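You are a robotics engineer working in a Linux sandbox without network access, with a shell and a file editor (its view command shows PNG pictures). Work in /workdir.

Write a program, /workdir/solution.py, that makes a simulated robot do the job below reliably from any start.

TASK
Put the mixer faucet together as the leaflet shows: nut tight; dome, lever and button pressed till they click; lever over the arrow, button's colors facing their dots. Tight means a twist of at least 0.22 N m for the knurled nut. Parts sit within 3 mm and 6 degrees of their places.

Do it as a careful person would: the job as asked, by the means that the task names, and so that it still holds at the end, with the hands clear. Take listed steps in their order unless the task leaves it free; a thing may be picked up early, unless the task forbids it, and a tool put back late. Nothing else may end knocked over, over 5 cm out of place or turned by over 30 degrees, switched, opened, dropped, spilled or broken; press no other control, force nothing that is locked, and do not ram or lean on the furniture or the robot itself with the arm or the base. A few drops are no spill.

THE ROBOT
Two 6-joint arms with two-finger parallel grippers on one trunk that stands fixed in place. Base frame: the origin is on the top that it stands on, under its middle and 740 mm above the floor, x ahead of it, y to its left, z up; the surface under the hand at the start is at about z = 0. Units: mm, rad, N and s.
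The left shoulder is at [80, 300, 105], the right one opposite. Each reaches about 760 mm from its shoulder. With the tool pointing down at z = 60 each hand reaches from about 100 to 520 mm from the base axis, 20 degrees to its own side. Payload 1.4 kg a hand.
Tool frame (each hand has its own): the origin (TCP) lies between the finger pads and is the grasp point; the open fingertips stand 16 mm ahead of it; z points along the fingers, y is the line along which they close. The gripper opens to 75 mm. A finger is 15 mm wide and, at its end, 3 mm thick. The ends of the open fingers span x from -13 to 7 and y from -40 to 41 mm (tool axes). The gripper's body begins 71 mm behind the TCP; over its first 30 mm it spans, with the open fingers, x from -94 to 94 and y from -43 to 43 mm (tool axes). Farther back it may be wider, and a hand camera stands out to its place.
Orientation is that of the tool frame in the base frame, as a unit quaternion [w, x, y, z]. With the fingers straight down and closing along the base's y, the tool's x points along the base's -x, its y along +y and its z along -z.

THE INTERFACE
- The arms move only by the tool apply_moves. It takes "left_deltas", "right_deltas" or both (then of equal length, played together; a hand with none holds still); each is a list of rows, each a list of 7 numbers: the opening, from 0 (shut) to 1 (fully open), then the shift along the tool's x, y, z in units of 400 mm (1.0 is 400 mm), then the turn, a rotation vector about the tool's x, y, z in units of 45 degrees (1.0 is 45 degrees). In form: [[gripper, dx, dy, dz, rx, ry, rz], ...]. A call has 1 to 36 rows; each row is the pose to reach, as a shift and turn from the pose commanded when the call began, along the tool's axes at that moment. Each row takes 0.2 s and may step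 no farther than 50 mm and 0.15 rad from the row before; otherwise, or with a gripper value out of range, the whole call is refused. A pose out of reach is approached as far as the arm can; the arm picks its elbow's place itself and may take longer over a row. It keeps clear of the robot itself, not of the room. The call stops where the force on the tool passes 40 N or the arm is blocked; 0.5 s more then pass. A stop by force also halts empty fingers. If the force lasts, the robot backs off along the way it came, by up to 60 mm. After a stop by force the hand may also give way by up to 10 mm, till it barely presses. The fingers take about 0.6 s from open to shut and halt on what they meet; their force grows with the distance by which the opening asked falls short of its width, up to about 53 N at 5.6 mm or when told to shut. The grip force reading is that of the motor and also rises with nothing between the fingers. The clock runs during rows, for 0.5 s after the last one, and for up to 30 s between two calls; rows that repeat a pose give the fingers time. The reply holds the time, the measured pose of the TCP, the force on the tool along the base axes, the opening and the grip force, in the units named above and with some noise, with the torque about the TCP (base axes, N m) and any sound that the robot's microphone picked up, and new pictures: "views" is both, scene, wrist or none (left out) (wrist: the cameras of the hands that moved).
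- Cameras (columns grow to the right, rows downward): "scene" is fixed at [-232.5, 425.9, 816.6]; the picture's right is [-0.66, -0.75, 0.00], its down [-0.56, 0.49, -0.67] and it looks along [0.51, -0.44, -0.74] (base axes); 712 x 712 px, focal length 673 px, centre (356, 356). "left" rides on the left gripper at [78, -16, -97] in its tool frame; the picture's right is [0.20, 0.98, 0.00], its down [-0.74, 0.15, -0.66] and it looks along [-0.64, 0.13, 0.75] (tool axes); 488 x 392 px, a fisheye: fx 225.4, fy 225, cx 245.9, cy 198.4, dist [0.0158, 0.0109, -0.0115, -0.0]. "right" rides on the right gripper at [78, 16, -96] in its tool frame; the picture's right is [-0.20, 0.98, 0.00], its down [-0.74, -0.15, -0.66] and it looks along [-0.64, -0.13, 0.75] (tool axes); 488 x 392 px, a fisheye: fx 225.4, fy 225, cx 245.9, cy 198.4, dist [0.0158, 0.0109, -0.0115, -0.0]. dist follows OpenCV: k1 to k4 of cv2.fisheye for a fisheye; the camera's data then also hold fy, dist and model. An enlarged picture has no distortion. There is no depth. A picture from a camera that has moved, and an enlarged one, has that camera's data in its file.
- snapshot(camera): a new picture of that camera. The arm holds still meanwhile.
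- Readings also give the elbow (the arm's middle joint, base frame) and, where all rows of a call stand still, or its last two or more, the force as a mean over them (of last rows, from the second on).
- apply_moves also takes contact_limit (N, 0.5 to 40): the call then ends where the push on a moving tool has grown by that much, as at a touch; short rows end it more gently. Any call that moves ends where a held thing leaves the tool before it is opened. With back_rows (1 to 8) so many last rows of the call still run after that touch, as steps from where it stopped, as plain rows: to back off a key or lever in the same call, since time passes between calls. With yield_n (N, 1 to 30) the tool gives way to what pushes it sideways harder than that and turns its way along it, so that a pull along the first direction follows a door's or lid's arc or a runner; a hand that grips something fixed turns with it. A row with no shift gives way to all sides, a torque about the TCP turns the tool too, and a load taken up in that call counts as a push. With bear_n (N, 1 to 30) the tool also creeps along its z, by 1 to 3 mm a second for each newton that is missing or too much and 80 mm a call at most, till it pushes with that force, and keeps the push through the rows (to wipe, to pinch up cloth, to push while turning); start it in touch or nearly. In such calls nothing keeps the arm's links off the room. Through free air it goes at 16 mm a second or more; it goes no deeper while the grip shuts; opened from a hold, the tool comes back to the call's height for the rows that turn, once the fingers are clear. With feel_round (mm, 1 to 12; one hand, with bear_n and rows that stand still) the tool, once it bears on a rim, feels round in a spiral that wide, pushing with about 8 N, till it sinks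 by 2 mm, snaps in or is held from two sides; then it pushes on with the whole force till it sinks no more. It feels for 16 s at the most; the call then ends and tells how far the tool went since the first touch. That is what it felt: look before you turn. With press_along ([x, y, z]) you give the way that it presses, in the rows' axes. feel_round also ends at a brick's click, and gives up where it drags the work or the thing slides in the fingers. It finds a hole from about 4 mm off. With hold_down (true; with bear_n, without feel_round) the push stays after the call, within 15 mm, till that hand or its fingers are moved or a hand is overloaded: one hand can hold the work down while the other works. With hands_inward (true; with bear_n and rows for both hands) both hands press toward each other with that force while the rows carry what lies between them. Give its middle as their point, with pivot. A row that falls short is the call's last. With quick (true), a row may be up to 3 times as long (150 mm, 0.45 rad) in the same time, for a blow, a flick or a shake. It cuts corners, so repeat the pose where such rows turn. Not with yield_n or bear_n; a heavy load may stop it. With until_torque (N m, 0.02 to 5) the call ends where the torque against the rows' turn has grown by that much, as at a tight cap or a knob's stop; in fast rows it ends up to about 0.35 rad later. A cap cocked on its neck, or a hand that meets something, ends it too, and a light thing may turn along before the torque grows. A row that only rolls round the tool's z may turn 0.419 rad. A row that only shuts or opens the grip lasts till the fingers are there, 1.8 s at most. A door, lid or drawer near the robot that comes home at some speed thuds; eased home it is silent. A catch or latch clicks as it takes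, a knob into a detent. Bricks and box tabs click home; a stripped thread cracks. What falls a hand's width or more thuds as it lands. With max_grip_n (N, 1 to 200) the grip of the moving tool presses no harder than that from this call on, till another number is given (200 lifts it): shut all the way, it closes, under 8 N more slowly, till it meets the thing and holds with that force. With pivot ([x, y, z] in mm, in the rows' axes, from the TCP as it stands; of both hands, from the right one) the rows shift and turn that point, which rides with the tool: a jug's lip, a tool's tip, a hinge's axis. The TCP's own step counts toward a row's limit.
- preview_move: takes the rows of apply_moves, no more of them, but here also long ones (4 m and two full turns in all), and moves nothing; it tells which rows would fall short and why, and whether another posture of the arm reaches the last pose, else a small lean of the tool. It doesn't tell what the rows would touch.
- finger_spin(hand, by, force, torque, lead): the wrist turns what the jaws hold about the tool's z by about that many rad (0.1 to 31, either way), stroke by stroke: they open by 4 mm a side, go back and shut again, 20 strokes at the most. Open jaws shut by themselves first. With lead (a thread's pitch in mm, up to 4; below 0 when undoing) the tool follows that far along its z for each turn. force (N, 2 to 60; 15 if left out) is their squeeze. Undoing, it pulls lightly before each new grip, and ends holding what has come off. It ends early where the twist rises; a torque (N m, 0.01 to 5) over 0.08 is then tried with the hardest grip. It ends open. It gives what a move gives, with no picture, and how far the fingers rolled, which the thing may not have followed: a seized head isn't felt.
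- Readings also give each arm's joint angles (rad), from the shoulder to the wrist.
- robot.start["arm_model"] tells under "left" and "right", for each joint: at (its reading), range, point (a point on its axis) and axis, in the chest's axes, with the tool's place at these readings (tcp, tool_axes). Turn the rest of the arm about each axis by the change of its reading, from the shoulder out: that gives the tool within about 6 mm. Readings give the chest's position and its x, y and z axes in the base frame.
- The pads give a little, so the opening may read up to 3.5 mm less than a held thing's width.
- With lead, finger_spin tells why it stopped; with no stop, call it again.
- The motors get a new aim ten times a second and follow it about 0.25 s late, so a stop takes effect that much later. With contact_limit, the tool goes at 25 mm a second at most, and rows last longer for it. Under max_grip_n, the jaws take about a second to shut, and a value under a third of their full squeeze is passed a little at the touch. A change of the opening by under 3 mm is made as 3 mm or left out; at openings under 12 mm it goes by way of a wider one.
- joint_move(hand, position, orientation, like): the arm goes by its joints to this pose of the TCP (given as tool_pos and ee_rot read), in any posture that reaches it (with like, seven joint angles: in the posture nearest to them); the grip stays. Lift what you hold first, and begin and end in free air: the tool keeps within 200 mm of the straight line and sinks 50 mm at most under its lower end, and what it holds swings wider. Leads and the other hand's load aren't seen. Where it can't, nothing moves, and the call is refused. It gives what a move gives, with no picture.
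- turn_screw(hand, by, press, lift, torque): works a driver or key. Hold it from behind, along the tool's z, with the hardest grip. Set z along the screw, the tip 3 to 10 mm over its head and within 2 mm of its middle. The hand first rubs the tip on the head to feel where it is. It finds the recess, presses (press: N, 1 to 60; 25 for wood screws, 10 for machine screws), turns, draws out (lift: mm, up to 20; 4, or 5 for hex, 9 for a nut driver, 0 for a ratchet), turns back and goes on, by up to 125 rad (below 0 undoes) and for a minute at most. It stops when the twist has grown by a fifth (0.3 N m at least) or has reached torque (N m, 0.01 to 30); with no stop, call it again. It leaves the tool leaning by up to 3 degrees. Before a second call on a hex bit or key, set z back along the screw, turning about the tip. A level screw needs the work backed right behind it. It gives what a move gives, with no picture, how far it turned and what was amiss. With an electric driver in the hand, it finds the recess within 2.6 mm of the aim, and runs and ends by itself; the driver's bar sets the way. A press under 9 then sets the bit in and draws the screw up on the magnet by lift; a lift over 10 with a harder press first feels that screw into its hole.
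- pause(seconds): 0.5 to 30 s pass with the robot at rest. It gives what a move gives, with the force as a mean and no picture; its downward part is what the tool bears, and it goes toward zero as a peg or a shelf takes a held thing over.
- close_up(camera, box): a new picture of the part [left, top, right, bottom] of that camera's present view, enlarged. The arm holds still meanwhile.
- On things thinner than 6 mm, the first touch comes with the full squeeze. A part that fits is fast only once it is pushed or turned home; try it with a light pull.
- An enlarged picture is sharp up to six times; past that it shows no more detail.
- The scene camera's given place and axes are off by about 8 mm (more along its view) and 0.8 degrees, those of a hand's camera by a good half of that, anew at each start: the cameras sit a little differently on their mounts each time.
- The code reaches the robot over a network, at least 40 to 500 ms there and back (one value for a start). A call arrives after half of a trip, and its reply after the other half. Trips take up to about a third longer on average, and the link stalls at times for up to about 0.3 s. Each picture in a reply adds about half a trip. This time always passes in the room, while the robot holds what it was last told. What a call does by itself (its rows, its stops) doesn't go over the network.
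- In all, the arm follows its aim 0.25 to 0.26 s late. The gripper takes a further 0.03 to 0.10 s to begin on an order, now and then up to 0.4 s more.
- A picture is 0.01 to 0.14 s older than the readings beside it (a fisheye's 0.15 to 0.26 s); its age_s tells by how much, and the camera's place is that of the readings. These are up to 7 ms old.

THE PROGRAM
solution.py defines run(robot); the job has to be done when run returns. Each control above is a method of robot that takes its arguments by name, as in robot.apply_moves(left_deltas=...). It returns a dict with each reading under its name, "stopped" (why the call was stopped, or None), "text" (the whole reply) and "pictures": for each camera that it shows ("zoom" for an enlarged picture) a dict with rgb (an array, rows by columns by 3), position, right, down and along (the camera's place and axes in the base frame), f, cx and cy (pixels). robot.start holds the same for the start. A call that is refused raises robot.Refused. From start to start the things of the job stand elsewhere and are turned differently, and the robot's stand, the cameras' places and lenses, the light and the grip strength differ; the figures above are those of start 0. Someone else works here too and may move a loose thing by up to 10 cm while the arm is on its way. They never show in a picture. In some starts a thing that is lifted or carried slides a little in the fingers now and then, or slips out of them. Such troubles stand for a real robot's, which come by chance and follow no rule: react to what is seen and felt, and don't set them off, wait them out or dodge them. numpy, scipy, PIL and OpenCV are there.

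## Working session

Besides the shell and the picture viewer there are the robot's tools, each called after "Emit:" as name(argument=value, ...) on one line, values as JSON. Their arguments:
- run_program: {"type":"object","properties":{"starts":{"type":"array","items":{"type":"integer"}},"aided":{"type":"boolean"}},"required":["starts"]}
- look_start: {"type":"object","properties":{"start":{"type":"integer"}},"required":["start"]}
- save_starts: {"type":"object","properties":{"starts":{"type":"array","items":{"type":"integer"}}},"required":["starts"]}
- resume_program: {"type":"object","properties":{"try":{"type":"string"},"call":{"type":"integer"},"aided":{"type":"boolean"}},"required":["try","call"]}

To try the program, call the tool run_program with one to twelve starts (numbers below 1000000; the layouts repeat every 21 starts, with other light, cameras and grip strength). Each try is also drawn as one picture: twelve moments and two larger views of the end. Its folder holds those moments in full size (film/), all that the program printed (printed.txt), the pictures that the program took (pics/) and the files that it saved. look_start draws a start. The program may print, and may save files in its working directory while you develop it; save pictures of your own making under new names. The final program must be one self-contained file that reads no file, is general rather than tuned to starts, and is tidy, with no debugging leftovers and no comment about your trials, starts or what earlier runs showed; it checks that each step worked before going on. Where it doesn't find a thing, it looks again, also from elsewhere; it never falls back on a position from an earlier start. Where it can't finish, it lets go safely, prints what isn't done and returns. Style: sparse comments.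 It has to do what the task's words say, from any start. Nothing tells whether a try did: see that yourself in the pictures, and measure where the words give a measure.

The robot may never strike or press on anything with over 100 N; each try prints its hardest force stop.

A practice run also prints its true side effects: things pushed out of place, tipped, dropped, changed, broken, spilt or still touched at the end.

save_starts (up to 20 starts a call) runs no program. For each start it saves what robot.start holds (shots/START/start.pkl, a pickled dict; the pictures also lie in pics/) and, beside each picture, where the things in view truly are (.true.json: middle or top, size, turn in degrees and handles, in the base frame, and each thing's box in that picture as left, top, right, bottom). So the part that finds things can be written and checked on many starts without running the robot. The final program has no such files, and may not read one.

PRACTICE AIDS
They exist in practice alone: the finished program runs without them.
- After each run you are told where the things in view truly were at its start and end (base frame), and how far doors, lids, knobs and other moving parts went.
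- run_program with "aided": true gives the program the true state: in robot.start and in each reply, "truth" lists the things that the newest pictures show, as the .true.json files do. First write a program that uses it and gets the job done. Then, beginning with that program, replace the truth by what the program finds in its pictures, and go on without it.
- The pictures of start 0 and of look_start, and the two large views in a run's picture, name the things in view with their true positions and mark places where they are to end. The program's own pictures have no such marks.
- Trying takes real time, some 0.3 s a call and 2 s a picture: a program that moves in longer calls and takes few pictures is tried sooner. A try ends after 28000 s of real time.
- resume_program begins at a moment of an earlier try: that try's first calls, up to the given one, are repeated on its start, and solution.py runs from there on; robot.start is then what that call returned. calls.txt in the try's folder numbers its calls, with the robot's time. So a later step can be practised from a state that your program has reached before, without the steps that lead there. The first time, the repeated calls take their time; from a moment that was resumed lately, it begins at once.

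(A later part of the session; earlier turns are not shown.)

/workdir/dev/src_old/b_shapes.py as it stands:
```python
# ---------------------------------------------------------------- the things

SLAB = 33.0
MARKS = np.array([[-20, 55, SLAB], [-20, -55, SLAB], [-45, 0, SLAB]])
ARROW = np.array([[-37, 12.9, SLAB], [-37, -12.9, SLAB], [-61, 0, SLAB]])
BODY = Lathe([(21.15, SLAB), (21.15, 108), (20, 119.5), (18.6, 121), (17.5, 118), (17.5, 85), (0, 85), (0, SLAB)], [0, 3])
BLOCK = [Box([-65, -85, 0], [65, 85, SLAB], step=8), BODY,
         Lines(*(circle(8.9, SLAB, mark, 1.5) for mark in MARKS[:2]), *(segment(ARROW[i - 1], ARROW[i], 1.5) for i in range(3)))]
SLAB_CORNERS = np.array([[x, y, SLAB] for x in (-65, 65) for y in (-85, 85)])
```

```bash
cd /workdir; ls; wc -l src/*.py dev/*.py; cat src/a_geometry.py src/b_shapes.py
```

```text
dev
mont.py
pics
runs
shots
solution.py
src
start0
survey.py
   237 src/a_geometry.py
    82 src/b_shapes.py
   265 src/c_vision.py
   217 src/d_arm.py
   175 src/e_cell.py
   125 src/f_job.py
    70 dev/base.py
    18 dev/blk0.py
     2 dev/build.py
    33 dev/cal1.py
    39 dev/cal2.py
    49 dev/cal3.py
    58 dev/cal4.py
    39 dev/cal5.py
    22 dev/cal6.py
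     8 dev/ds.py
    26 dev/exp1.py
    18 dev/exp2.py
    65 dev/exp3.py
    27 dev/exp4.py
    44 dev/exp5.py
    45 dev/exp6.py
    11 dev/fr.py
     8 dev/g1.py
    14 dev/g2.py
    13 dev/g3.py
    11 dev/g4.py
     9 dev/g5.py
    23 dev/g6.py
    48 dev/geo.py
    20 dev/h1.py
    10 dev/h2.py
    80 dev/harness.py
    44 dev/kin.py
    20 dev/kin0.py
    16 dev/lay.py
    17 dev/p1.py
     6 dev/p2.py
  1099 dev/sol.py
   541 dev/sol_old.py
    95 dev/vis.py
    26 dev/x1.py
    17 dev/x2.py
  3792 total
"""Assembles the mixer faucet. Units: mm, rad, N. Poses are 4x4 matrices."""
import itertools

import cv2
import numpy as np
from scipy.optimize import least_squares
from scipy.spatial.transform import Rotation

rad = np.radians
norm = np.linalg.norm
inv = np.linalg.inv
UP = np.array([0.0, 0.0, 1.0])


class Trouble(Exception):
    """A step did not work."""


# ---------------------------------------------------------------- geometry

def pose(R, p):
    T = np.zeros(np.broadcast_shapes(np.shape(R)[:-2], np.shape(p)[:-1]) + (4, 4))
    T[..., :3, :3], T[..., :3, 3], T[..., 3, 3] = R, p, 1
    return T


def vector(*parts):
    return np.stack(np.broadcast_arrays(*parts), -1).astype(float)


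def shift(x, y, z):
    return pose(np.eye(3), vector(x, y, z))


def turn(x, y, z):
    v = vector(x, y, z)
    return pose(Rotation.from_rotvec(v.reshape(-1, 3)).as_matrix().reshape(v.shape + (3,)), 0)


def twist(x):
    return shift(*x[3:6]) @ turn(*x[:3])


def at(T, P):
    """Points moved by a pose, or by each of a stack of poses."""
    origin = T[..., :3, 3]
    return np.asarray(P) @ T[..., :3, :3].swapaxes(-1, -2) + (origin[..., None, :] if np.ndim(P) > 1 else origin)


def rotvec(T):
    return Rotation.from_matrix(T[..., :3, :3].reshape(-1, 3, 3)).as_rotvec().reshape(T.shape[:-2] + (3,))


def unit(v):
    return np.asarray(v, float) / np.maximum(norm(v, axis=-1, keepdims=True), 1e-12)


def wrap(a):
    return (a + np.pi) % (2 * np.pi) - np.pi


def heading(T):
    return np.arctan2(T[..., 1, 0], T[..., 0, 0])


def tilt(T):
    return np.arccos(np.clip(T[..., 2, 2], -1, 1))


def about(point, T):
    return shift(*point) @ T @ shift(*-np.asarray(point))


def level(T):
    return shift(T[0, 3], T[1, 3], 0) @ turn(0, 0, heading(T))


def raised(T, z):
    return shift(0, 0, z) @ T


def between(A, B, step=30.0, angle=0.1):
    """Poses along the straight way from A to B, without A."""
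    D = inv(A) @ B
    v = rotvec(D)
    n = int(max(norm(D[:3, 3]) / step, norm(v) / angle)) + 1
    return A @ twist(np.outer(np.r_[v, D[:3, 3]], np.arange(1, n + 1) / n))


def leaning(azimuth, lean):
    """Tool axes with level jaws, the fingers leaning from straight down toward the azimuth."""
    return turn(0, 0, azimuth) @ turn(0, np.pi - lean, 0)


def circle(r, z, centre=(0, 0), step=2.0):
    a = np.linspace(0, 2 * np.pi, max(20, int(2 * np.pi * r / step)), endpoint=False)
    return (np.c_[centre[0] + r * np.cos(a), centre[1] + r * np.sin(a), z + 0 * a],
            np.c_[-np.sin(a), np.cos(a), 0 * a])


def segment(a, b, step=2.0):
    a, b = np.array(a, float), np.array(b, float)
    n = max(1, int(norm(b - a) / step))
    return a + (b - a) * ((np.arange(n) + 0.5) / n)[:, None], np.tile(unit(b - a), (n, 1))


def join(curves):
    curves = [(np.zeros((0, 3)), np.zeros((0, 3)))] + list(curves)
    return np.vstack([c[0] for c in curves]), np.vstack([c[1] for c in curves])


class Lathe:
    """A turned solid. The outline runs up the outside and down the inside; rims index its sharp corners."""

    def __init__(self, outline, rims=(), frame=np.eye(4), step=2.0):
        self.outline, self.rims, self.frame, self.step = np.array(outline, float), rims, frame, step
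        self.inward = inv(frame)
        self.circles = [circle(r, z, step=step) for r, z in self.outline]
        self.low = self.outline[:, 1].min() - 10
        width, height = ((self.outline.max(0) - [0, self.low] + 10) * 5).astype(int)
        solid = np.zeros((height, width), np.uint8)
        cv2.fillPoly(solid, [np.round((self.outline - [0, self.low]) * 5).astype(np.int32)], 1)
        inner = np.maximum(cv2.distanceTransform(solid, cv2.DIST_L2, 5) - 1, 0)
        self.field = (cv2.distanceTransform(1 - solid, cv2.DIST_L2, 5) - inner) / 5

    def distance(self, P):
        Q = at(self.inward, P)
        r, z = np.hypot(Q[..., 0], Q[..., 1]) * 5, (Q[..., 2] - self.low) * 5
        i, j = np.clip(z, 0, self.field.shape[0] - 1), np.minimum(r, self.field.shape[1] - 1)
        return self.field[(i + 0.5).astype(int), (j + 0.5).astype(int)] + np.hypot(z - i, r - j) / 5

    def edges(self, eye):
        e = at(self.inward, eye)
        sides = np.roll(self.outline, -1, 0) - self.outline
        curves = []
        for i, ((r, z), (dr, dz), (P, t)) in enumerate(zip(self.outline, sides, self.circles)):
            if r > 0 and self.rims:
                out = P[:, :2] @ e[:2] / r - r
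                before, after = (side[1] * out > side[0] * (e[2] - z) for side in (sides[i - 1], sides[i]))
                convex = sides[i - 1, 0] * dz > sides[i - 1, 1] * dr
                keep = before | after if i in self.rims else (before != after) & convex
                curves.append((P[keep], t[keep]))
            c = (r + (e[2] - z) * dr / dz) / max(np.hypot(e[0], e[1]), 1e-6) if dz > 0.5 else 1
            if abs(c) < 1:
                for a in np.arctan2(e[1], e[0]) + np.arccos(c) * np.array([1, -1]):
                    u = np.array([np.cos(a), np.sin(a)])
                    curves.append(segment([*(r * u), z], [*((r + dr) * u), z + dz], self.step))
        P, t = join(curves)
        return at(self.frame, P), t @ self.frame[:3, :3].T


class Box:
    def __init__(self, low, high, frame=np.eye(4), step=2.0):
        self.middle, self.half = np.add(high, low) / 2, np.subtract(high, low) / 2
        self.inward = inv(frame)
        corners = [np.where([i & 1, i & 2, i & 4], high, low) for i in range(8)]
        P, t = join(segment(corners[i], corners[i | b], step) for i in range(8) for b in (1, 2, 4) if not i & b)
        self.lines = at(frame, P), t @ frame[:3, :3].T

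    def distance(self, P):
        d = abs(at(self.inward, P) - self.middle) - self.half
        return norm(np.maximum(d, 0), axis=-1) + np.minimum(d.max(-1), 0)

    def edges(self, eye):
        return self.lines


class Lines:
    """Edges with no solid behind them."""

    def __init__(self, *curves):
        self.lines = join(curves)

    def distance(self, P):
        return np.full(P.shape[:-1], 1e3)

    def edges(self, eye):
        return self.lines


def rod(r, a, b):
    """A round bar between two points (x, z)."""
    way = np.subtract(b, a)
    return Lathe([(r, 0), (r, norm(way)), (0, norm(way)), (0, 0)], [], shift(a[0], 0, a[1]) @ turn(0, np.arctan2(*way), 0))


class Shape:
    """A solid made of pieces."""

    def __init__(self, *pieces):
        self.pieces, self.sketches = pieces, {}
        points = np.vstack([p.edges(eye)[0] for p in pieces for eye in np.r_[np.eye(3), -np.eye(3)] * 400])
        self.skin = points[np.unique(points // 7, axis=0, return_index=True)[1]]
        self.middle, self.half = (points.max(0) + points.min(0)) / 2, np.ptp(points, axis=0) / 2

    def distance(self, P, reach):
        """Signed distances; exact only within reach."""
        x, y, z = np.moveaxis(abs(P - self.middle) - self.half, -1, 0)
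        d = np.maximum(np.maximum(x, y), z)
        near = d < reach
        if near.any():
            P = P[near]
            d[near] = np.min([piece.distance(P) for piece in self.pieces], axis=0)
        return d

    def gap(self, T, points, radii):
        """The least distance from each set of balls to the shape in pose T, up to 30 mm."""
        inward, radii = inv(T), np.broadcast_to(radii, points.shape[-2])
        probes = points[..., ::6, :]
        near = ((abs(at(inward, probes) - self.middle) - self.half).max(-1) < 130).any(-1)
        gaps = np.full(near.shape, 30.0)
        if near.any():
            inward = np.broadcast_to(inward, near.shape + (4, 4))[near]
            gaps[near] = (self.distance(at(inward, points[near]), radii + 30) - radii).min(-1).clip(None, 30)
        return gaps

    def hides(self, P, eye):
        rays = P[:, None] + unit(eye - P)[:, None] * np.cumsum(np.linspace(0.5, 5, 45))[:, None]
        return self.distance(rays, 1).min(1) < -0.25

    def edges(self, eye):
        P, t = join(piece.edges(eye) for piece in self.pieces)
        seen = ~self.hides(P, eye)
        return P[seen], t[seen]

    def sketch(self, eyes, count):
        """For each eye, a few edge points and their directions."""
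        ways = unit(eyes - self.middle)
        cells = np.round(np.arctan2(ways[:, 1], ways[:, 0]) / rad(15)) % 24 + 24 * np.round(np.arccos(ways[:, 2]) / rad(12))
        cells, index = np.unique(cells, return_inverse=True)
        for cell in set(cells) - set(self.sketches):
            way = (turn(0, 0, rad(15) * (cell % 24)) @ turn(0, rad(12) * (cell // 24), 0))[:3, 2]
            edges = np.array(self.edges(self.middle + 250 * way), np.float32)
            self.sketches[cell] = edges[:, (np.arange(96) * 0.618034 % 1 * edges.shape[1]).astype(int)]
        return np.stack([self.sketches[cell][:, :count] for cell in cells], 1)[:, index]


# ---------------------------------------------------------------- the things
# The world frame is the block's: its origin lies on the table under the faucet, and the arrow points along -x.
# A part's origin is at its foot, and its lug, handle or tube points along -x.

SLAB, FLOOR = 33.0, 4.0
MARKS = np.array([[-20, 55, SLAB], [-20, -55, SLAB], [-45, 0, SLAB]])
ARROW = np.array([[-37, 12.9, SLAB], [-37, -12.9, SLAB], [-61, 0, SLAB]])
SLAB_CORNERS = np.array([[x, y, SLAB] for x in (-65, 65) for y in (-85, 85)])
BLOCK = Shape(Box([-65, -85, 0], [65, 85, SLAB], step=8),
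              Lathe([(21.15, SLAB), (21.15, 108), (20, 119.5), (18.6, 121), (17.5, 118), (17.5, 85), (0, 85), (0, SLAB)], [0, 3]),
              Lines(*(circle(8.9, SLAB, mark, 1.5) for mark in MARKS[:2]), *(segment(ARROW[i - 1], ARROW[i], 1.5) for i in range(3))))

FOOT = Shape(Lathe([(29, 0), (29, 6), (26.5, 10), (21.8, 10), (21.8, 0)], [0, 2, 3, 4]))
GLIDE = Shape(Lathe([(26.05, 0), (26.05, 2.5), (21.85, 2.5), (21.85, 0)], range(4)))
SPOUT = Shape(Lathe([(26.5, 0), (26.5, 50), (21.8, 50), (21.8, 0)], range(4)),
              rod(9.45, (-28, 20.6), (-105, 82.7)), rod(9.45, (-105, 82.7), (-124, 95.9)),
              Lathe([(12.45, 71.7), (12.45, 102.8), (8.45, 107.2), (0, 107.2), (0, 71.7)], range(3), shift(-131.7, 0, 0)))
CARTRIDGE = Shape(Lathe([(17.45, 0), (17.45, 36.3), (11, 36.3), (11, 52.8), (9.5, 54.5), (0, 54.5), (0, 0)], range(4)),
                  Box([-4.4, -4.4, 54], [4.4, 4.4, 75.1]), Box([-21, -3.75, 27.6], [-17, 3.75, 35.3], step=0.8))
NUT = Shape(Lathe([(26.6, 0), (26.6, 20), (20.1, 20), (20.1, 26.9), (11.8, 26.9), (11.8, 15), (20, 15), (20, 0)], range(5)))
DOME = Shape(Lathe([(27, 0), (27, 8.5), (25.5, 12), (23.4, 15), (20, 17), (12.7, 18), (12.7, 15.5), (20, 10), (20, 0)], [0, 5]))
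LEVER = Shape(Lathe([(17, 0), (17, 28.4), (15.5, 30.5), (8.45, 30.5), (8.45, 23), (0, 23), (0, 0)], range(5)),
              Box([-91.6, -7.4, 20.6], [-15, 7.4, 26]))
BUTTON = Shape(Lathe([(7.5, 0), (7.5, 12), (6.6, 12.9), (0, 12.9), (0, 0)], [0, 1], step=1))

RIM = [Box([-85, -135, 0], [-81, 135, 10], step=6), Box([81, -135, 0], [85, 135, 10], step=6),
       Box([-85, -135, 0], [85, -131, 10], step=6), Box([-85, 131, 0], [85, 135, 10], step=6)]
RING_RESTS = [Box([-70, y - 2, FLOOR], [-14, y + 2, 13]) for y in (-12, 12, 76, 100)] + [Box([27, 80.5, FLOOR], [57, 93.5, 74])]
LEVER_REST = [Box([-53, -94.5, FLOOR], [-31, -86.5, 23])]
TRAYS = [Shape(*RIM, *RING_RESTS), Shape(*RIM, *LEVER_REST)]

LEAFLET_ZONE = Shape(Box([0, -340, -40], [150, 340, 310], shift(105, 0, 0) @ turn(0, rad(27), 0), step=30))
MAST = Shape(Lathe([(70, 0), (70, 600), (0, 600), (0, 0)], [0, 1], step=30))
PLINTH = Shape(Lathe([(38, 0), (38, 50), (50, 60), (50, 100), (0, 100), (0, 0)], [0, 3], step=30))
UPPER_ARM = Shape(Box([-38, -45, -35], [38, 45, 300], step=30))
FOREARM = Shape(Box([-45, -45, -40], [290, 45, 105], step=30))
HAND = Shape(Box([-100, -65, -260], [105, 65, 16], step=30))


class Thing:
    def __init__(self, name, shape, place=None):
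        self.name, self.shape, self.pose = name, shape, place

    def points(self):
        return at(self.pose, self.shape.skin)

    def middle(self):
        return at(self.pose, self.shape.middle)

    def hides(self, P, eye):
        inward = inv(self.pose)
        return self.shape.hides(at(inward, P), at(inward, eye))


class Part(Thing):
    """Its foot meets the faucet at the height entry and ends at seat; the fingers stop short of that by drop.

    Grips are heights of the fingertips over the foot, the best first. Slopes are the part's tilts at rest.
    """

    def __init__(self, name, shape, width, grips, entry, seat, drop=0, keyed=False, slopes=(0,)):
        super().__init__(name, shape)
        self.width, self.grips, self.entry, self.seat, self.drop = width, grips, entry, seat, drop
        self.keyed, self.slopes = keyed, slopes

    def resting(self, x, y, yaw, floor, attitude):
        """Poses in which the part's lowest point lies on a floor."""
        return shift(x, y, floor - at(attitude, self.shape.skin)[..., 2].min(-1)) @ turn(0, 0, yaw) @ attitude


def kit():
    return [Part("foot ring", FOOT, 57, (0,), 121, 33, drop=20),
            Part("lower glide ring", GLIDE, 51, (-4, -0.5), 121, 43, drop=14),
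            Part("spout", SPOUT, 52, (14, 27, 36), 121, 45.5, keyed=True, slopes=(-32, 0)),
            Part("upper glide ring", GLIDE, 51, (-4, -0.5), 121, 95.5, drop=7),
            Part("cartridge", CARTRIDGE, 22, (39,), 121, 85, keyed=True),
            Part("nut", NUT, 53, (4,), 128, 103, drop=4),
            Part("dome", DOME, 53, (0.5,), 138, 123, drop=3),
            Part("lever", LEVER, 34, (7,), 161, 141, keyed=True, slopes=(-15, 0)),
            Part("button", BUTTON, 15, (2,), 171.5, 165, drop=8, keyed=True)]
```

```bash
cd /workdir; cat src/c_vision.py
```

```text
# ---------------------------------------------------------------- pictures

def camera_pose(picture):
    axes = np.c_[picture["right"], picture["down"], picture["along"]]
    return pose(Rotation.from_matrix(axes).as_matrix(), picture["position"])


class View:
    """An undistorted picture with its camera's pose."""

    def __init__(self, picture, camera):
        self.rgb, self.f, self.camera = picture["rgb"], picture["f"], camera
        self.centre = np.array([picture["cx"], picture["cy"]]) - 0.5
        gain = 110 / max(self.rgb.mean(), 30)
        self.smooth = cv2.GaussianBlur(10 * np.sqrt(self.rgb.astype(np.float32) * np.float32(gain) + 8), (0, 0), 1.0)
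        self.free = np.ones(self.rgb.shape[:2], np.float32)
        self.edge_maps = {}

    @property
    def eye(self):
        return self.camera[:3, 3]

    def pixel(self, P):
        C = at(inv(self.camera), P)
        return C[..., :2] / np.maximum(C[..., 2:], 1e-3) * self.f + self.centre

    def zoom(self, point):
        """Pixels per mm."""
        return self.f / norm(point - self.eye)

    def slopes(self, P, pivot, ways):
        """How far the points' pixels move along these ways with a turn about the pivot and a shift."""
        C = at(inv(self.camera), P)
        g = (np.c_[ways, -(ways * C[:, :2]).sum(1) / C[:, 2]] * self.f / C[:, 2:]) @ self.camera[:3, :3].T
        return np.c_[np.cross(P - pivot, g), g]

    def on_plane(self, uv, z):
        way = vector(*np.moveaxis((uv - self.centre) / self.f, -1, 0), 1) @ self.camera[:3, :3].T
        return self.eye + way * (z - self.eye[2]) / np.minimum(way[..., 2:], -1e-3)

    def sample(self, image, uv, border=cv2.BORDER_REPLICATE):
        grid = np.clip(uv, -9, 9999).astype(np.float32).reshape(len(uv), -1, 2)
        values = cv2.remap(image, grid, None, cv2.INTER_LINEAR, borderMode=border)
        return values.reshape(uv.shape[:-1] + image.shape[2:])

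    def colours(self, P):
        return self.sample(self.rgb, self.pixel(P)).astype(float)

    def shows(self, P):
        return self.sample(self.free, self.pixel(P), cv2.BORDER_CONSTANT) > 0.99

    def blank(self, P):
        """Leaves out the outline of these points."""
        cv2.fillConvexPoly(self.free, cv2.convexHull(np.clip(self.pixel(P), -20000, 20000).astype(np.int32)), 0)

    def outline(self, shape, T, screens):
        """The shape's edges that this view should show, and their share of all."""
        P, t = shape.edges(at(inv(T), self.eye))
        seen = np.ones(len(P), bool)
        for screen in screens:
            seen &= ~screen.hides(at(T, P), self.eye)
        seen &= self.shows(at(T, P))
        return P[seen], t[seen], seen.mean()

    def find_edges(self, P, t, reach):
        """Searches across each edge: gives its normals, offsets (px) and weights."""
        uv = self.pixel(P)
        way = unit(self.pixel(P + 0.01 * t) - uv)
        normal = np.c_[-way[:, 1], way[:, 0]]
        k = np.arange(-int(reach) - 2, int(reach) + 3)
        spots = uv[:, None] + normal[:, None] * k[:, None]
        profile = sum(self.sample(self.smooth, spots + s * way[:, None]) for s in (-2, 0, 2)) / 3
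        g = norm(profile[:, 2:] - profile[:, :-2], axis=-1) / 2
        a, b, c, k = g[:, :-2], g[:, 1:-1], g[:, 2:], k[2:-2]
        peak = (b >= a) & (b > c) & (b > 0.8)
        best = (peak * np.sqrt(b) * np.exp(-(k / reach) ** 2)).argmax(1)
        pick = np.arange(len(P)), best
        offset = k[best] + 0.5 * (a - c)[pick] / np.minimum((a - 2 * b + c)[pick], -1e-6)
        weight = peak[pick] * np.minimum(b[pick] / 3, 1)
        return normal, np.where(weight > 0, offset, 0), weight

    def edge_map(self, slack):
        """For eight directions, how clearly an edge runs that way within so many pixels."""
        if slack not in self.edge_maps:
            gx, gy = (cv2.Sobel(self.smooth, -1, *order, scale=1 / 8) for order in ((1, 0), (0, 1)))
            doubled = (gy * gy - gx * gx).sum(-1) - 2j * (gx * gy).sum(-1)
            strength = np.clip((np.sqrt(abs(doubled)) - 0.6) / 3, 0, 1) * self.free
            disc = cv2.getStructuringElement(cv2.MORPH_ELLIPSE, (2 * (slack // 2) + 1,) * 2)
            maps = np.array([cv2.GaussianBlur(cv2.dilate(np.float32(strength * np.cos(np.angle(doubled) / 2 - a) ** 12), disc),
                                              (0, 0), 0.3 + slack / 3) for a in np.arange(8) * np.pi / 8])
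            maps = np.where(self.free > 0, maps - 0.7 * np.roll(maps, 4, 0), 0.1)
            self.edge_maps[slack] = np.pad(maps, ((0, 0), (1, 1), (1, 1)), constant_values=0.1).astype(np.float32)
        return self.edge_maps[slack]

    def rate(self, shape, poses, slack, count=96):
        """How well the picture's edges bear out each pose, to within slack mm."""
        C = (inv(self.camera) @ poses).astype(np.float32)
        R, origin = C[:, :3, :3], C[:, None, :3, 3]
        P, t = shape.sketch(-(origin @ R)[:, 0], count) @ R.swapaxes(1, 2)
        P += origin
        flat = P[..., :2] / np.maximum(P[..., 2:], 1)
        way = t[..., :2] - flat * t[..., 2:]
        maps = self.edge_map(int(np.clip(slack * self.zoom(poses[len(poses) // 2, :3, 3]), 1, 24)))
        u, v = np.moveaxis(np.clip(flat * np.float32(self.f) + np.float32(self.centre + 1.5), 0, len(maps[0]) - 1).astype(int), -1, 0)
        return maps[np.rint(np.arctan2(way[..., 1], way[..., 0]) * np.float32(8 / np.pi)).astype(int) % 8, v, u].mean(1)

    def solve(self, T, P, uv, firmness=0.0):
        """The pose, near T, that puts the points P on the pixels uv; also their misses."""
        x = np.zeros(6)
        prior = firmness * np.diag(1 / np.repeat([0.07, 15], 3) ** 2) + 1e-9 * np.eye(6)
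        for scale in (30, 10, 4, 2, 1, 0.7, 0.5, 0.5):
            W = at(T, P)
            miss = uv - self.pixel(W)
            J = np.vstack([self.slopes(W, W.mean(0), np.tile(axis, (len(P), 1))) for axis in np.eye(2)])
            w = np.tile(1 / (1 + (norm(miss, axis=1) / scale) ** 2), 2) if len(P) > 8 else np.ones(len(J))
            step = np.linalg.solve((J.T * w) @ J + prior, (J.T * w) @ miss.T.ravel() - prior @ x)
            x, T = x + step, about(W.mean(0), twist(step)) @ T
        return T, uv - self.pixel(at(T, P))


def fit(views, shape, T, doubt, reaches=(2, 1.5, 1, 0.7, 0.5), screens=()):
    """Draws a shape's edges onto those in the views. Doubt: how far off T's turns and shifts may be. Gives pose and score."""
    prior, moved = np.diag(10 / np.square(doubt)), np.zeros(6)
    for i, reach in enumerate(reaches):
        if i % 3 == 0:
            outlines = [(view, *view.outline(shape, T, screens)) for view in views]
            outlines = [(view, P, t) for view, P, t, share in outlines if len(P) > 12 and share > 0.15]
            if not outlines:
                return T, 0.0
        rows = []
        for view, P, t in outlines:
            pixels = max(reach * view.zoom(T[:3, 3]), 2)
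            normal, offset, weight = view.find_edges(at(T, P), t @ T[:3, :3].T, pixels)
            rows.append((view.slopes(at(T, P), T[:3, 3], normal), offset, weight, np.full(len(P), pixels)))
        J, offset, weight, pixels = map(np.concatenate, zip(*rows))
        step = np.zeros(6)
        for sharpness in (1, 2, 3):
            w = weight / (1 + ((offset - J @ step) * sharpness / pixels) ** 2) ** 2
            step = np.linalg.solve((J.T * w) @ J + prior, (J.T * w) @ offset - prior @ moved)
        moved, T = moved + step, about(T[:3, 3], twist(step)) @ T
    return T, float(np.mean(weight * np.exp(-2 * ((offset - J @ step) / pixels) ** 2)))


def refine(views, shape, guesses, doubt, slacks=(3, 1.5, 0.8), screens=()):
    """Searches round the guessed poses, ever more finely, and fits the best. Gives pose and score."""
    dice, poses = np.random.default_rng(0), np.reshape(guesses, (-1, 4, 4))
    for i, slack in enumerate(slacks):
        steps = twist((dice.normal(size=(3000, 6)) * doubt * 0.4 ** i).T)
        steps[:len(poses)] = np.eye(4)
        poses = poses[np.arange(3000) % len(poses)]
        pivots = shift(*at(poses, shape.middle).T)
        poses = pivots @ steps @ inv(pivots) @ poses
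        poses = poses[np.argsort(-sum(view.rate(shape, poses, slack) for view in views))[:40]]
    return max((fit(views, shape, T, doubt, screens=screens) for T in poses[[0, 2, 6]]), key=lambda result: result[1])


def spot_block(view):
    """The block's pose from its two dots and its arrow, or None."""
    hue, sat, val = cv2.split(cv2.cvtColor(cv2.GaussianBlur(view.rgb, (0, 0), 0.8), cv2.COLOR_RGB2HSV))
    hues = ((hue < 8) | (hue > 168), (hue > 100) & (hue < 132), (hue > 16) & (hue < 36))
    islands = [[], [], []]
    for colour, found in zip(hues, islands):
        for floor in (120, 170):
            _, _, stats, middles = cv2.connectedComponentsWithStats(np.uint8(colour & (sat > floor) & (val > 40)))
            for stat, uv in zip(stats[1:], middles[1:]):
                if stat[4] < 12:
                    continue
                p, *near = view.on_plane(uv + [[0, 0], [1, 0], [0, 1]], SLAB)
                area = stat[4] * norm(np.cross(*(near - p)))
                if 100 < area < 600 and stat[4] > 0.3 * stat[2] * stat[3] and norm(p) < 800:
                    found.append((uv, p))
    best, least = None, 0.25
    for marks in itertools.product(*islands):
        red, blue, arrow = (complex(*p[:2]) for _, p in marks)
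        scale = (red - blue) / complex(*(MARKS[0] - MARKS[1])[:2])
        miss = abs(arrow - (red + blue) / 2 - scale * (MARKS[2, 0] - MARKS[0, 0])) / 60 + abs(abs(scale) - 1) / 2
        if miss < least:
            origin = (red + blue) / 2 - scale * MARKS[0, 0]
            best, least = (shift(origin.real, origin.imag, 0) @ turn(0, 0, np.angle(scale)), marks), miss
    return None if best is None else view.solve(best[0], MARKS, np.array([uv for uv, _ in best[1]]), 1.0)[0]


class Granite:
    """A map of the block's speckled top, made from this run's pictures; it gives the block's pose exactly."""
    SCALE = 2.5
    GRID = np.stack(np.meshgrid(np.arange(-80, 80, 1 / SCALE), np.arange(-100, 100, 1 / SCALE), [SLAB],
                                indexing="ij"), -1)[:, :, 0]

    def __init__(self, views, poses):
        self.map, self.known = self.flatten(views[0], poses[0])
        pairs = [self.pairs(v, T, 24) for v, T in zip(views, poses)]
        usable = [(v, T, p) for v, T, p in zip(views, poses, pairs) if len(p[0]) > 25]
        if len(usable) < 4:
            raise Trouble("the block is not seen well enough")
        dots = np.array([self.dot(views[0], poses[0], mark) for mark in MARKS[:2]])

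        def warp(P, h):
            Q = np.c_[P[:, :2], np.ones(len(P))] @ (np.eye(3) + np.r_[h, 0].reshape(3, 3) * [[1, 1, 50]] / [[1], [1], [50]]).T
            return np.c_[Q[:, :2] / Q[:, 2:], P[:, 2]]

        def misses(h):
            return np.concatenate([v.solve(T, warp(P, h), uv)[1].ravel() for v, T, (P, uv) in usable]
                                  + [3 * (warp(dots, h) - MARKS[:2]).ravel()])

        h = least_squares(misses, np.zeros(8), loss="soft_l1", f_scale=0.3, max_nfev=8).x
        flats = [self.flatten(v, v.solve(T, warp(P, h), uv)[0]) for v, T, (P, uv) in usable]
        self.known = np.sum([ok for _, ok in flats], 0) > 0
        self.map = np.ma.median(np.ma.array([f for f, _ in flats], mask=[~ok for _, ok in flats]), 0).filled(0).astype(np.float32)

    def dot(self, view, T, mark):
        colour = view.colours(at(T, self.GRID))
        away = norm(self.GRID - mark, axis=-1)
        tint = colour[..., 0] - colour[..., 2]
        inner, outer = np.median(tint[away < 5]), np.median(tint[(away > 11) & (away < 14)])
        return self.GRID[((tint - outer) / (inner - outer) > 0.5) & (away < 12)].mean(0)

    def flatten(self, view, T):
        way = unit(at(inv(T), view.eye) - self.GRID)
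        along = np.clip(-(self.GRID * way)[..., :2].sum(-1) / np.maximum((way[..., :2] ** 2).sum(-1), 1e-6), 0, 95 / way[..., 2])
        clear = norm((self.GRID + along[..., None] * way)[..., :2], axis=-1) > 24
        ok = clear & view.shows(at(T, self.GRID)) & (abs(self.GRID[..., :2]) < [63, 83]).all(-1)
        flat = view.sample(view.rgb.astype(np.float32).mean(-1), view.pixel(at(T, self.GRID)))
        mean = cv2.GaussianBlur(flat, (0, 0), 8)
        return (flat - mean) / (mean + 10), ok

    def pairs(self, view, T, reach, half=13):
        """Map points and the pixels at which the view shows them."""
        flat, ok = self.flatten(view, T)
        usable = cv2.erode(np.uint8(ok & self.known), np.ones((2 * half + 1,) * 2, np.uint8))
        edge, points, moved = half + reach, [], []
        for i, j in itertools.product(*(range(edge, n - edge, 18) for n in flat.shape)):
            if not usable[i, j]:
                continue
            c = cv2.matchTemplate(flat[i - edge:i + edge + 1, j - edge:j + edge + 1],
                                  self.map[i - half:i + half + 1, j - half:j + half + 1], cv2.TM_CCOEFF_NORMED)
            a, b = np.unravel_index(c.argmax(), c.shape)
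            if c[a, b] > 0.65 and 0 < min(a, b) and max(a, b) < 2 * reach:
                fine = [0.5 * (u - w) / min(u - 2 * v + w, -1e-6) for u, v, w in (c[a - 1:a + 2, b], c[a, b - 1:b + 2])]
                points.append(self.GRID[i, j])
                moved.append(self.GRID[i, j] + np.r_[np.add([a, b], fine) - reach, 0] / self.SCALE)
        return np.reshape(points, (-1, 3)), view.pixel(at(T, np.reshape(moved, (-1, 3))))

    def track(self, view, T=np.eye(4)):
        """The block's pose, or None."""
        for reach in (28, 6):
            P, uv = self.pairs(view, T, reach)
            if len(P) < 20:
                return None
            T, miss = view.solve(T, P, uv)
        good = P[norm(miss, axis=1) < 0.7]
        return T if len(good) >= 20 and np.linalg.eigvalsh(np.cov(good[:, :2].T))[0] > 40 else None


def colour_turn(views, T):
    """The button's pose, turned so that its red half lies toward its +y."""
    angles = rad(np.arange(0, 360, 3))
    spots = np.concatenate([vector(r * np.cos(angles), r * np.sin(angles), 12.9) for r in (3, 4, 5)])
    for _ in range(2):
        colours = np.mean([view.colours(at(T, spots)) for view in views], 0)
        tint = (colours[:, 0] - colours[:, 2]) / (colours[:, 0] + colours[:, 2] + 20)
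        red = np.clip((tint - np.mean(np.percentile(tint, [20, 80]))) * 8, -1, 1) @ spots
        T = T @ turn(0, 0, np.arctan2(red[1], red[0]) - np.pi / 2)
    return T
```

```bash
cd /workdir; cat src/d_arm.py
```

```text
# ---------------------------------------------------------------- the arms

LOW = np.array([-2.583, -1.536, 0.035, -1.536, 0.035, -2.059])
HIGH = np.array([3.019, 2.059, 3.054, 1.536, 3.107, 2.059])
WRIST_TO_TCP = np.array([44, 0, 166.3])
SAG = rad([0, 0.06, 0.14, 0.2, 0.75, 0.5])
STIFFNESS = np.array([85, 85, 85, 10, 10, 10])


def links(side, q):
    """The frames of the six joints and of the tool; side is 1 for the left arm, -1 for the right."""
    q = np.moveaxis(q, -1, 0)
    steps = (shift(60, 300 * side, 105) @ turn(0, 0, -side * q[0]),
             shift(20, 0, 0) @ turn(0, q[1], 0),
             shift(0, 0, 264) @ turn(0, q[2] - np.pi / 2, 0),
             shift(245, 0, 60) @ turn(0, q[3] - np.pi / 2, 0),
             shift(0, 0, -74) @ turn(side * (q[4] - np.pi / 2), 0, 0),
             turn(0, 0, side * q[5]),
             np.diag([-1, 1, -1, 1]) @ shift(*WRIST_TO_TCP))
    return np.array(list(itertools.accumulate(steps, np.matmul)))


def joints(side, T):
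    """Joint angles for tool poses; nan where the arm is too short."""
    x, y, z = np.moveaxis(at(T, -WRIST_TO_TCP) - [60, 300 * side, 105], -1, 0)
    azimuth = np.arctan2(y, x)
    R = turn(0, 0, -azimuth) @ T
    pitch = np.arctan2(R[..., 0, 2], -R[..., 2, 2])
    yaw = np.arcsin(np.clip(R[..., 1, 2], -1, 1))
    r, z = np.hypot(x, y) - 20 - 74 * np.sin(pitch), z + 74 * np.cos(pitch)
    c = (264 ** 2 + r * r + z * z - 245 ** 2 - 60 ** 2) / (2 * 264 * np.hypot(r, z))
    upper = np.pi / 2 - np.arctan2(z, r) - np.arccos(np.where(abs(c) < 0.995, c, np.nan))
    fore = np.pi / 2 - np.arctan2(z - 264 * np.cos(upper), r - 264 * np.sin(upper)) + np.arctan2(60, 245)
    back = turn(0, -pitch, 0).swapaxes(-1, -2) @ R
    roll = np.arctan2(back[..., 0, 1], -back[..., 0, 0])
    return vector(-azimuth * side, upper, fore - upper, np.pi - pitch - fore, np.pi / 2 + side * yaw, -side * roll)


def levers(side, frames, point, force):
    """The torque (N m) that a force at a point puts on each joint."""
    axes = np.array([s * F[..., :3, i] for F, i, s in zip(frames, (2, 1, 1, 1, 0, 2), (-side, 1, 1, 1, side, side))])
    return np.moveaxis((np.cross(point - frames[:6, ..., :3, 3], force) * axes).sum(-1), 0, -1) / 1000


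def weight(side, q):
    frames = links(side, np.nan_to_num(q))
    masses = ((1, [0, 0, 132], 12), (2, [122, 0, 30], 9), (3, [0, 0, -37], 4), (5, [-5, 0, -60], 10))
    return sum(levers(side, frames, at(frames[i], p), -m * UP) * (np.arange(6) <= i) for i, p, m in masses)


def room(q):
    """How far the joints are from their stops."""
    return np.nan_to_num(np.minimum(q - LOW, HIGH - q).min(-1), nan=-1.0)


def finger(width, side):
    """Points on both faces of a finger, in the tool's frame."""
    points = []
    for z in (16, 11, 5, -3, -12, -22, -33, -45, -56):
        back, thickness = np.interp(z, [-58, -52, -39, 16], [-96, -80, -58, -6]), np.interp(z, [-55, -10, 16], [24, 7, 3])
        for x in np.linspace(back, 6.5, int((6.5 - back) / (4 + (16 - z) / 7)) + 1):
            points += [(x, side * (width / 2 + y), z) for y in (0, thickness)]
    return np.array(points)


def hand(width, side):
    """Balls (x, y, z, radius) that make up a hand."""
    fingers = np.r_[finger(width, 1), finger(width, -1)]
    palm = [(x, y, -73, 15) for x in np.linspace(-81, -7, 5) for y in np.linspace(-1, 1, 5) * max(28, width / 2 + 9)]
    motor = [(-44, 0, z, 33) for z in (-110, -140, -170, -200)]
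    camera = [(x, -16 * side * x / 84, -108, 12) for x in (10, 32, 54)] + [(84, -16 * side, -104, 22)]
    return np.r_[np.c_[fingers, np.zeros(len(fingers))], palm, motor, camera]


class Arm:
    """One arm. Its poses are true ones in the block's frame: the readings, put right by calibration."""

    def __init__(self, robot, name):
        self.robot, self.name, self.side = robot, name, 1 if name == "left" else -1
        self.lens = {k: v for k, v in robot.start["pictures"][name].items() if k != "rgb"}
        self.offsets, self.sag, self.stand = np.zeros(6), SAG, np.eye(4)
        self.read(robot.start)
        self.aim = self.motors.copy()
        self.given_mount = inv(links(self.side, self.motors)[-1]) @ camera_pose(self.lens)
        self.mount = self.given_mount
        self.opening, self.lead, self.load, self.hold = self.width, np.zeros(6), None, None

    def read(self, reply):
        self.reply = reply
        angles = np.delete(reply[self.name + "_joint angles"], 2)
        q = joints(self.side, pose(links(self.side, angles)[-1, :3, :3], reply[self.name + "_tool_pos"]))
        self.motors = q if abs(q - angles).max() < 0.02 else angles
        self.width = reply[self.name + "_grip_width"]
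        self.force = np.array(reply[self.name + "_ft_force"])

    def frames(self, motors):
        return self.stand @ links(self.side, motors + self.offsets + self.sag * weight(self.side, motors))

    def tool_at(self, motors):
        return self.frames(motors)[-1]

    @property
    def tool(self):
        return self.tool_at(self.motors)

    @property
    def base(self):
        return at(self.stand, [60, 300 * self.side, 0])

    def motors_for(self, T):
        q = joints(self.side, inv(self.stand) @ T) - self.offsets
        return q - self.sag * weight(self.side, q)

    def azimuth(self, point):
        return np.arctan2(point[1] - self.base[1], point[0] - self.base[0])

    def play(self, aims, **options):
        """Runs through joint aims. Gives why the robot stopped, or None."""
        aims = np.array(aims)
        for i in range(0, len(aims), 36):
            steps = inv(links(self.side, self.aim)[-1]) @ links(self.side, aims[i:i + 36])[-1]
            rows = np.c_[np.full(len(steps), min(self.opening / 75, 1.0)), steps[:, :3, 3] / 400, rotvec(steps) / (np.pi / 4)]
            self.read(self.robot.apply_moves(**{self.name + "_deltas": rows.tolist()}, **options))
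            self.aim = aims[i:i + 36][-1]
            if self.reply["stopped"]:
                self.aim, self.lead = self.motors.copy(), np.zeros(6)
                return self.reply["stopped"]
        return None

    def go(self, aims):
        """A move through free air."""
        stop = self.play(aims)
        if stop:
            raise Trouble(f"the {self.name} arm stopped: {stop}")
        self.aim = np.clip(self.aim, self.motors - 0.03, self.motors + 0.03)
        self.lead = self.aim - self.motors

    def grip(self, opening, **options):
        self.opening = opening
        return self.play([self.aim] * 2, **options)

    def aim_for(self, T, push=0.0):
        """The joint aim at which the soft arm holds T and bears down with this force."""
        q = self.motors_for(T)
        if np.any(room(q) < 0):
            raise Trouble(f"out of the {self.name} arm's reach")
        return q + self.lead + levers(self.side, self.frames(q), T[..., :3, 3], -push * UP) / STIFFNESS

    def step(self, T, push=0.0, **options):
        aim = self.aim_for(T, push)
        return self.play(self.swing(self.aim, aim) + [aim], **options)

    def follow(self, T, tolerance=1.5, stride=15.0, point=np.zeros(3)):
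        """Goes straight to T in short calls, each making up for what the last fell short. Gives what is left."""
        way = list(between(self.tool, T, stride))
        for i, waypoint in enumerate(way + [T] * 8):
            self.step(waypoint)
            self.lead = np.clip(self.aim - self.motors, -0.04, 0.04)
            miss = at(T, point) - at(self.tool, point)
            if i >= len(way) - 1 and norm(miss * [1, 1, 0.6]) < tolerance:
                break
        return miss

    def rise(self, height):
        """Straight up, as far as the arm reaches."""
        aims = self.motors_for(between(self.tool, raised(self.tool, height), 10))
        path = [self.aim]
        for aim in itertools.takewhile(lambda q: room(q) > 0, aims):
            path += self.swing(path[-1], aim)
        self.go(path)

    def swing(self, a, b):
        """Joint aims from a to b, in steps that a row may take."""
        for n in itertools.count(int(abs(b - a).max() / 0.1) + 1):
            aims = a + np.outer(0.5 - 0.5 * np.cos(np.linspace(0, np.pi, n + 1)), b - a)
            tools = links(self.side, aims)[-1]
            steps = inv(tools[:-1]) @ tools[1:]
            if norm(steps[:, :3, 3], axis=1).max() < 40 and norm(rotvec(steps), axis=1).max() < 0.13:
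                return list(aims[1:])

    def fisheye(self, C):
        r = np.maximum(np.hypot(C[..., 0], C[..., 1]), 1e-9)
        a = np.arctan2(r, C[..., 2])
        a = a * np.polyval([*self.lens["dist"][::-1], 1], np.minimum(a * a, 2))
        return C[..., :2] * (a / r)[..., None] * [self.lens["f"], self.lens["fy"]] + [self.lens["cx"], self.lens["cy"]]

    def look(self, points, margin=6):
        """An enlarged picture that holds these points."""
        uv = self.fisheye(at(inv(self.tool @ self.mount), points))
        low = np.clip(uv.min(0) - margin, [30, 0], [420, 300])
        high = np.clip(uv.max(0) + margin, low + 30, [458, 340])
        picture = self.robot.close_up(camera=self.name, box=[int(v) for v in (*low, *high)])["pictures"]["zoom"]
        motors = joints(self.side, camera_pose(picture) @ inv(self.given_mount))
        self.motors = motors if np.isfinite(motors).all() else self.motors
        view = View(picture, self.tool @ self.mount)
        view.motors = self.motors
        for side in (1, -1):
            view.blank(at(self.tool, finger(self.width - 2, side) * [1.05, 1.03, 1.05]))
        return view

    def calibrate(self, views, blocks):
        """Fits joint offsets, sag, camera mount and stand to the block's poses in these views."""
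        motors, cameras = np.array([v.motors for v in views]), inv(blocks) @ np.array([v.camera for v in views])
        spread = np.r_[[0.015] * 3, [0.04] * 3, [0.007] * 3, [4] * 3, [0.03] * 3, [20] * 3, SAG * 0.4 + 1e-5]
        stand, base = self.stand, self.base

        def misses(x):
            self.offsets, self.mount = x[:6], self.given_mount @ twist(x[6:12])
            self.stand, self.sag = about(base, twist(x[12:18])) @ stand, SAG + x[18:]
            D = inv(cameras) @ self.tool_at(motors) @ self.mount
            return np.r_[D[:, :3, 3].ravel(), 250 * rotvec(D).ravel(), 0.5 * x / spread]

        x = least_squares(misses, np.zeros(len(spread)), x_scale=spread, loss="soft_l1").x
        return np.sqrt(np.mean(misses(x)[:3 * len(motors)] ** 2))
```

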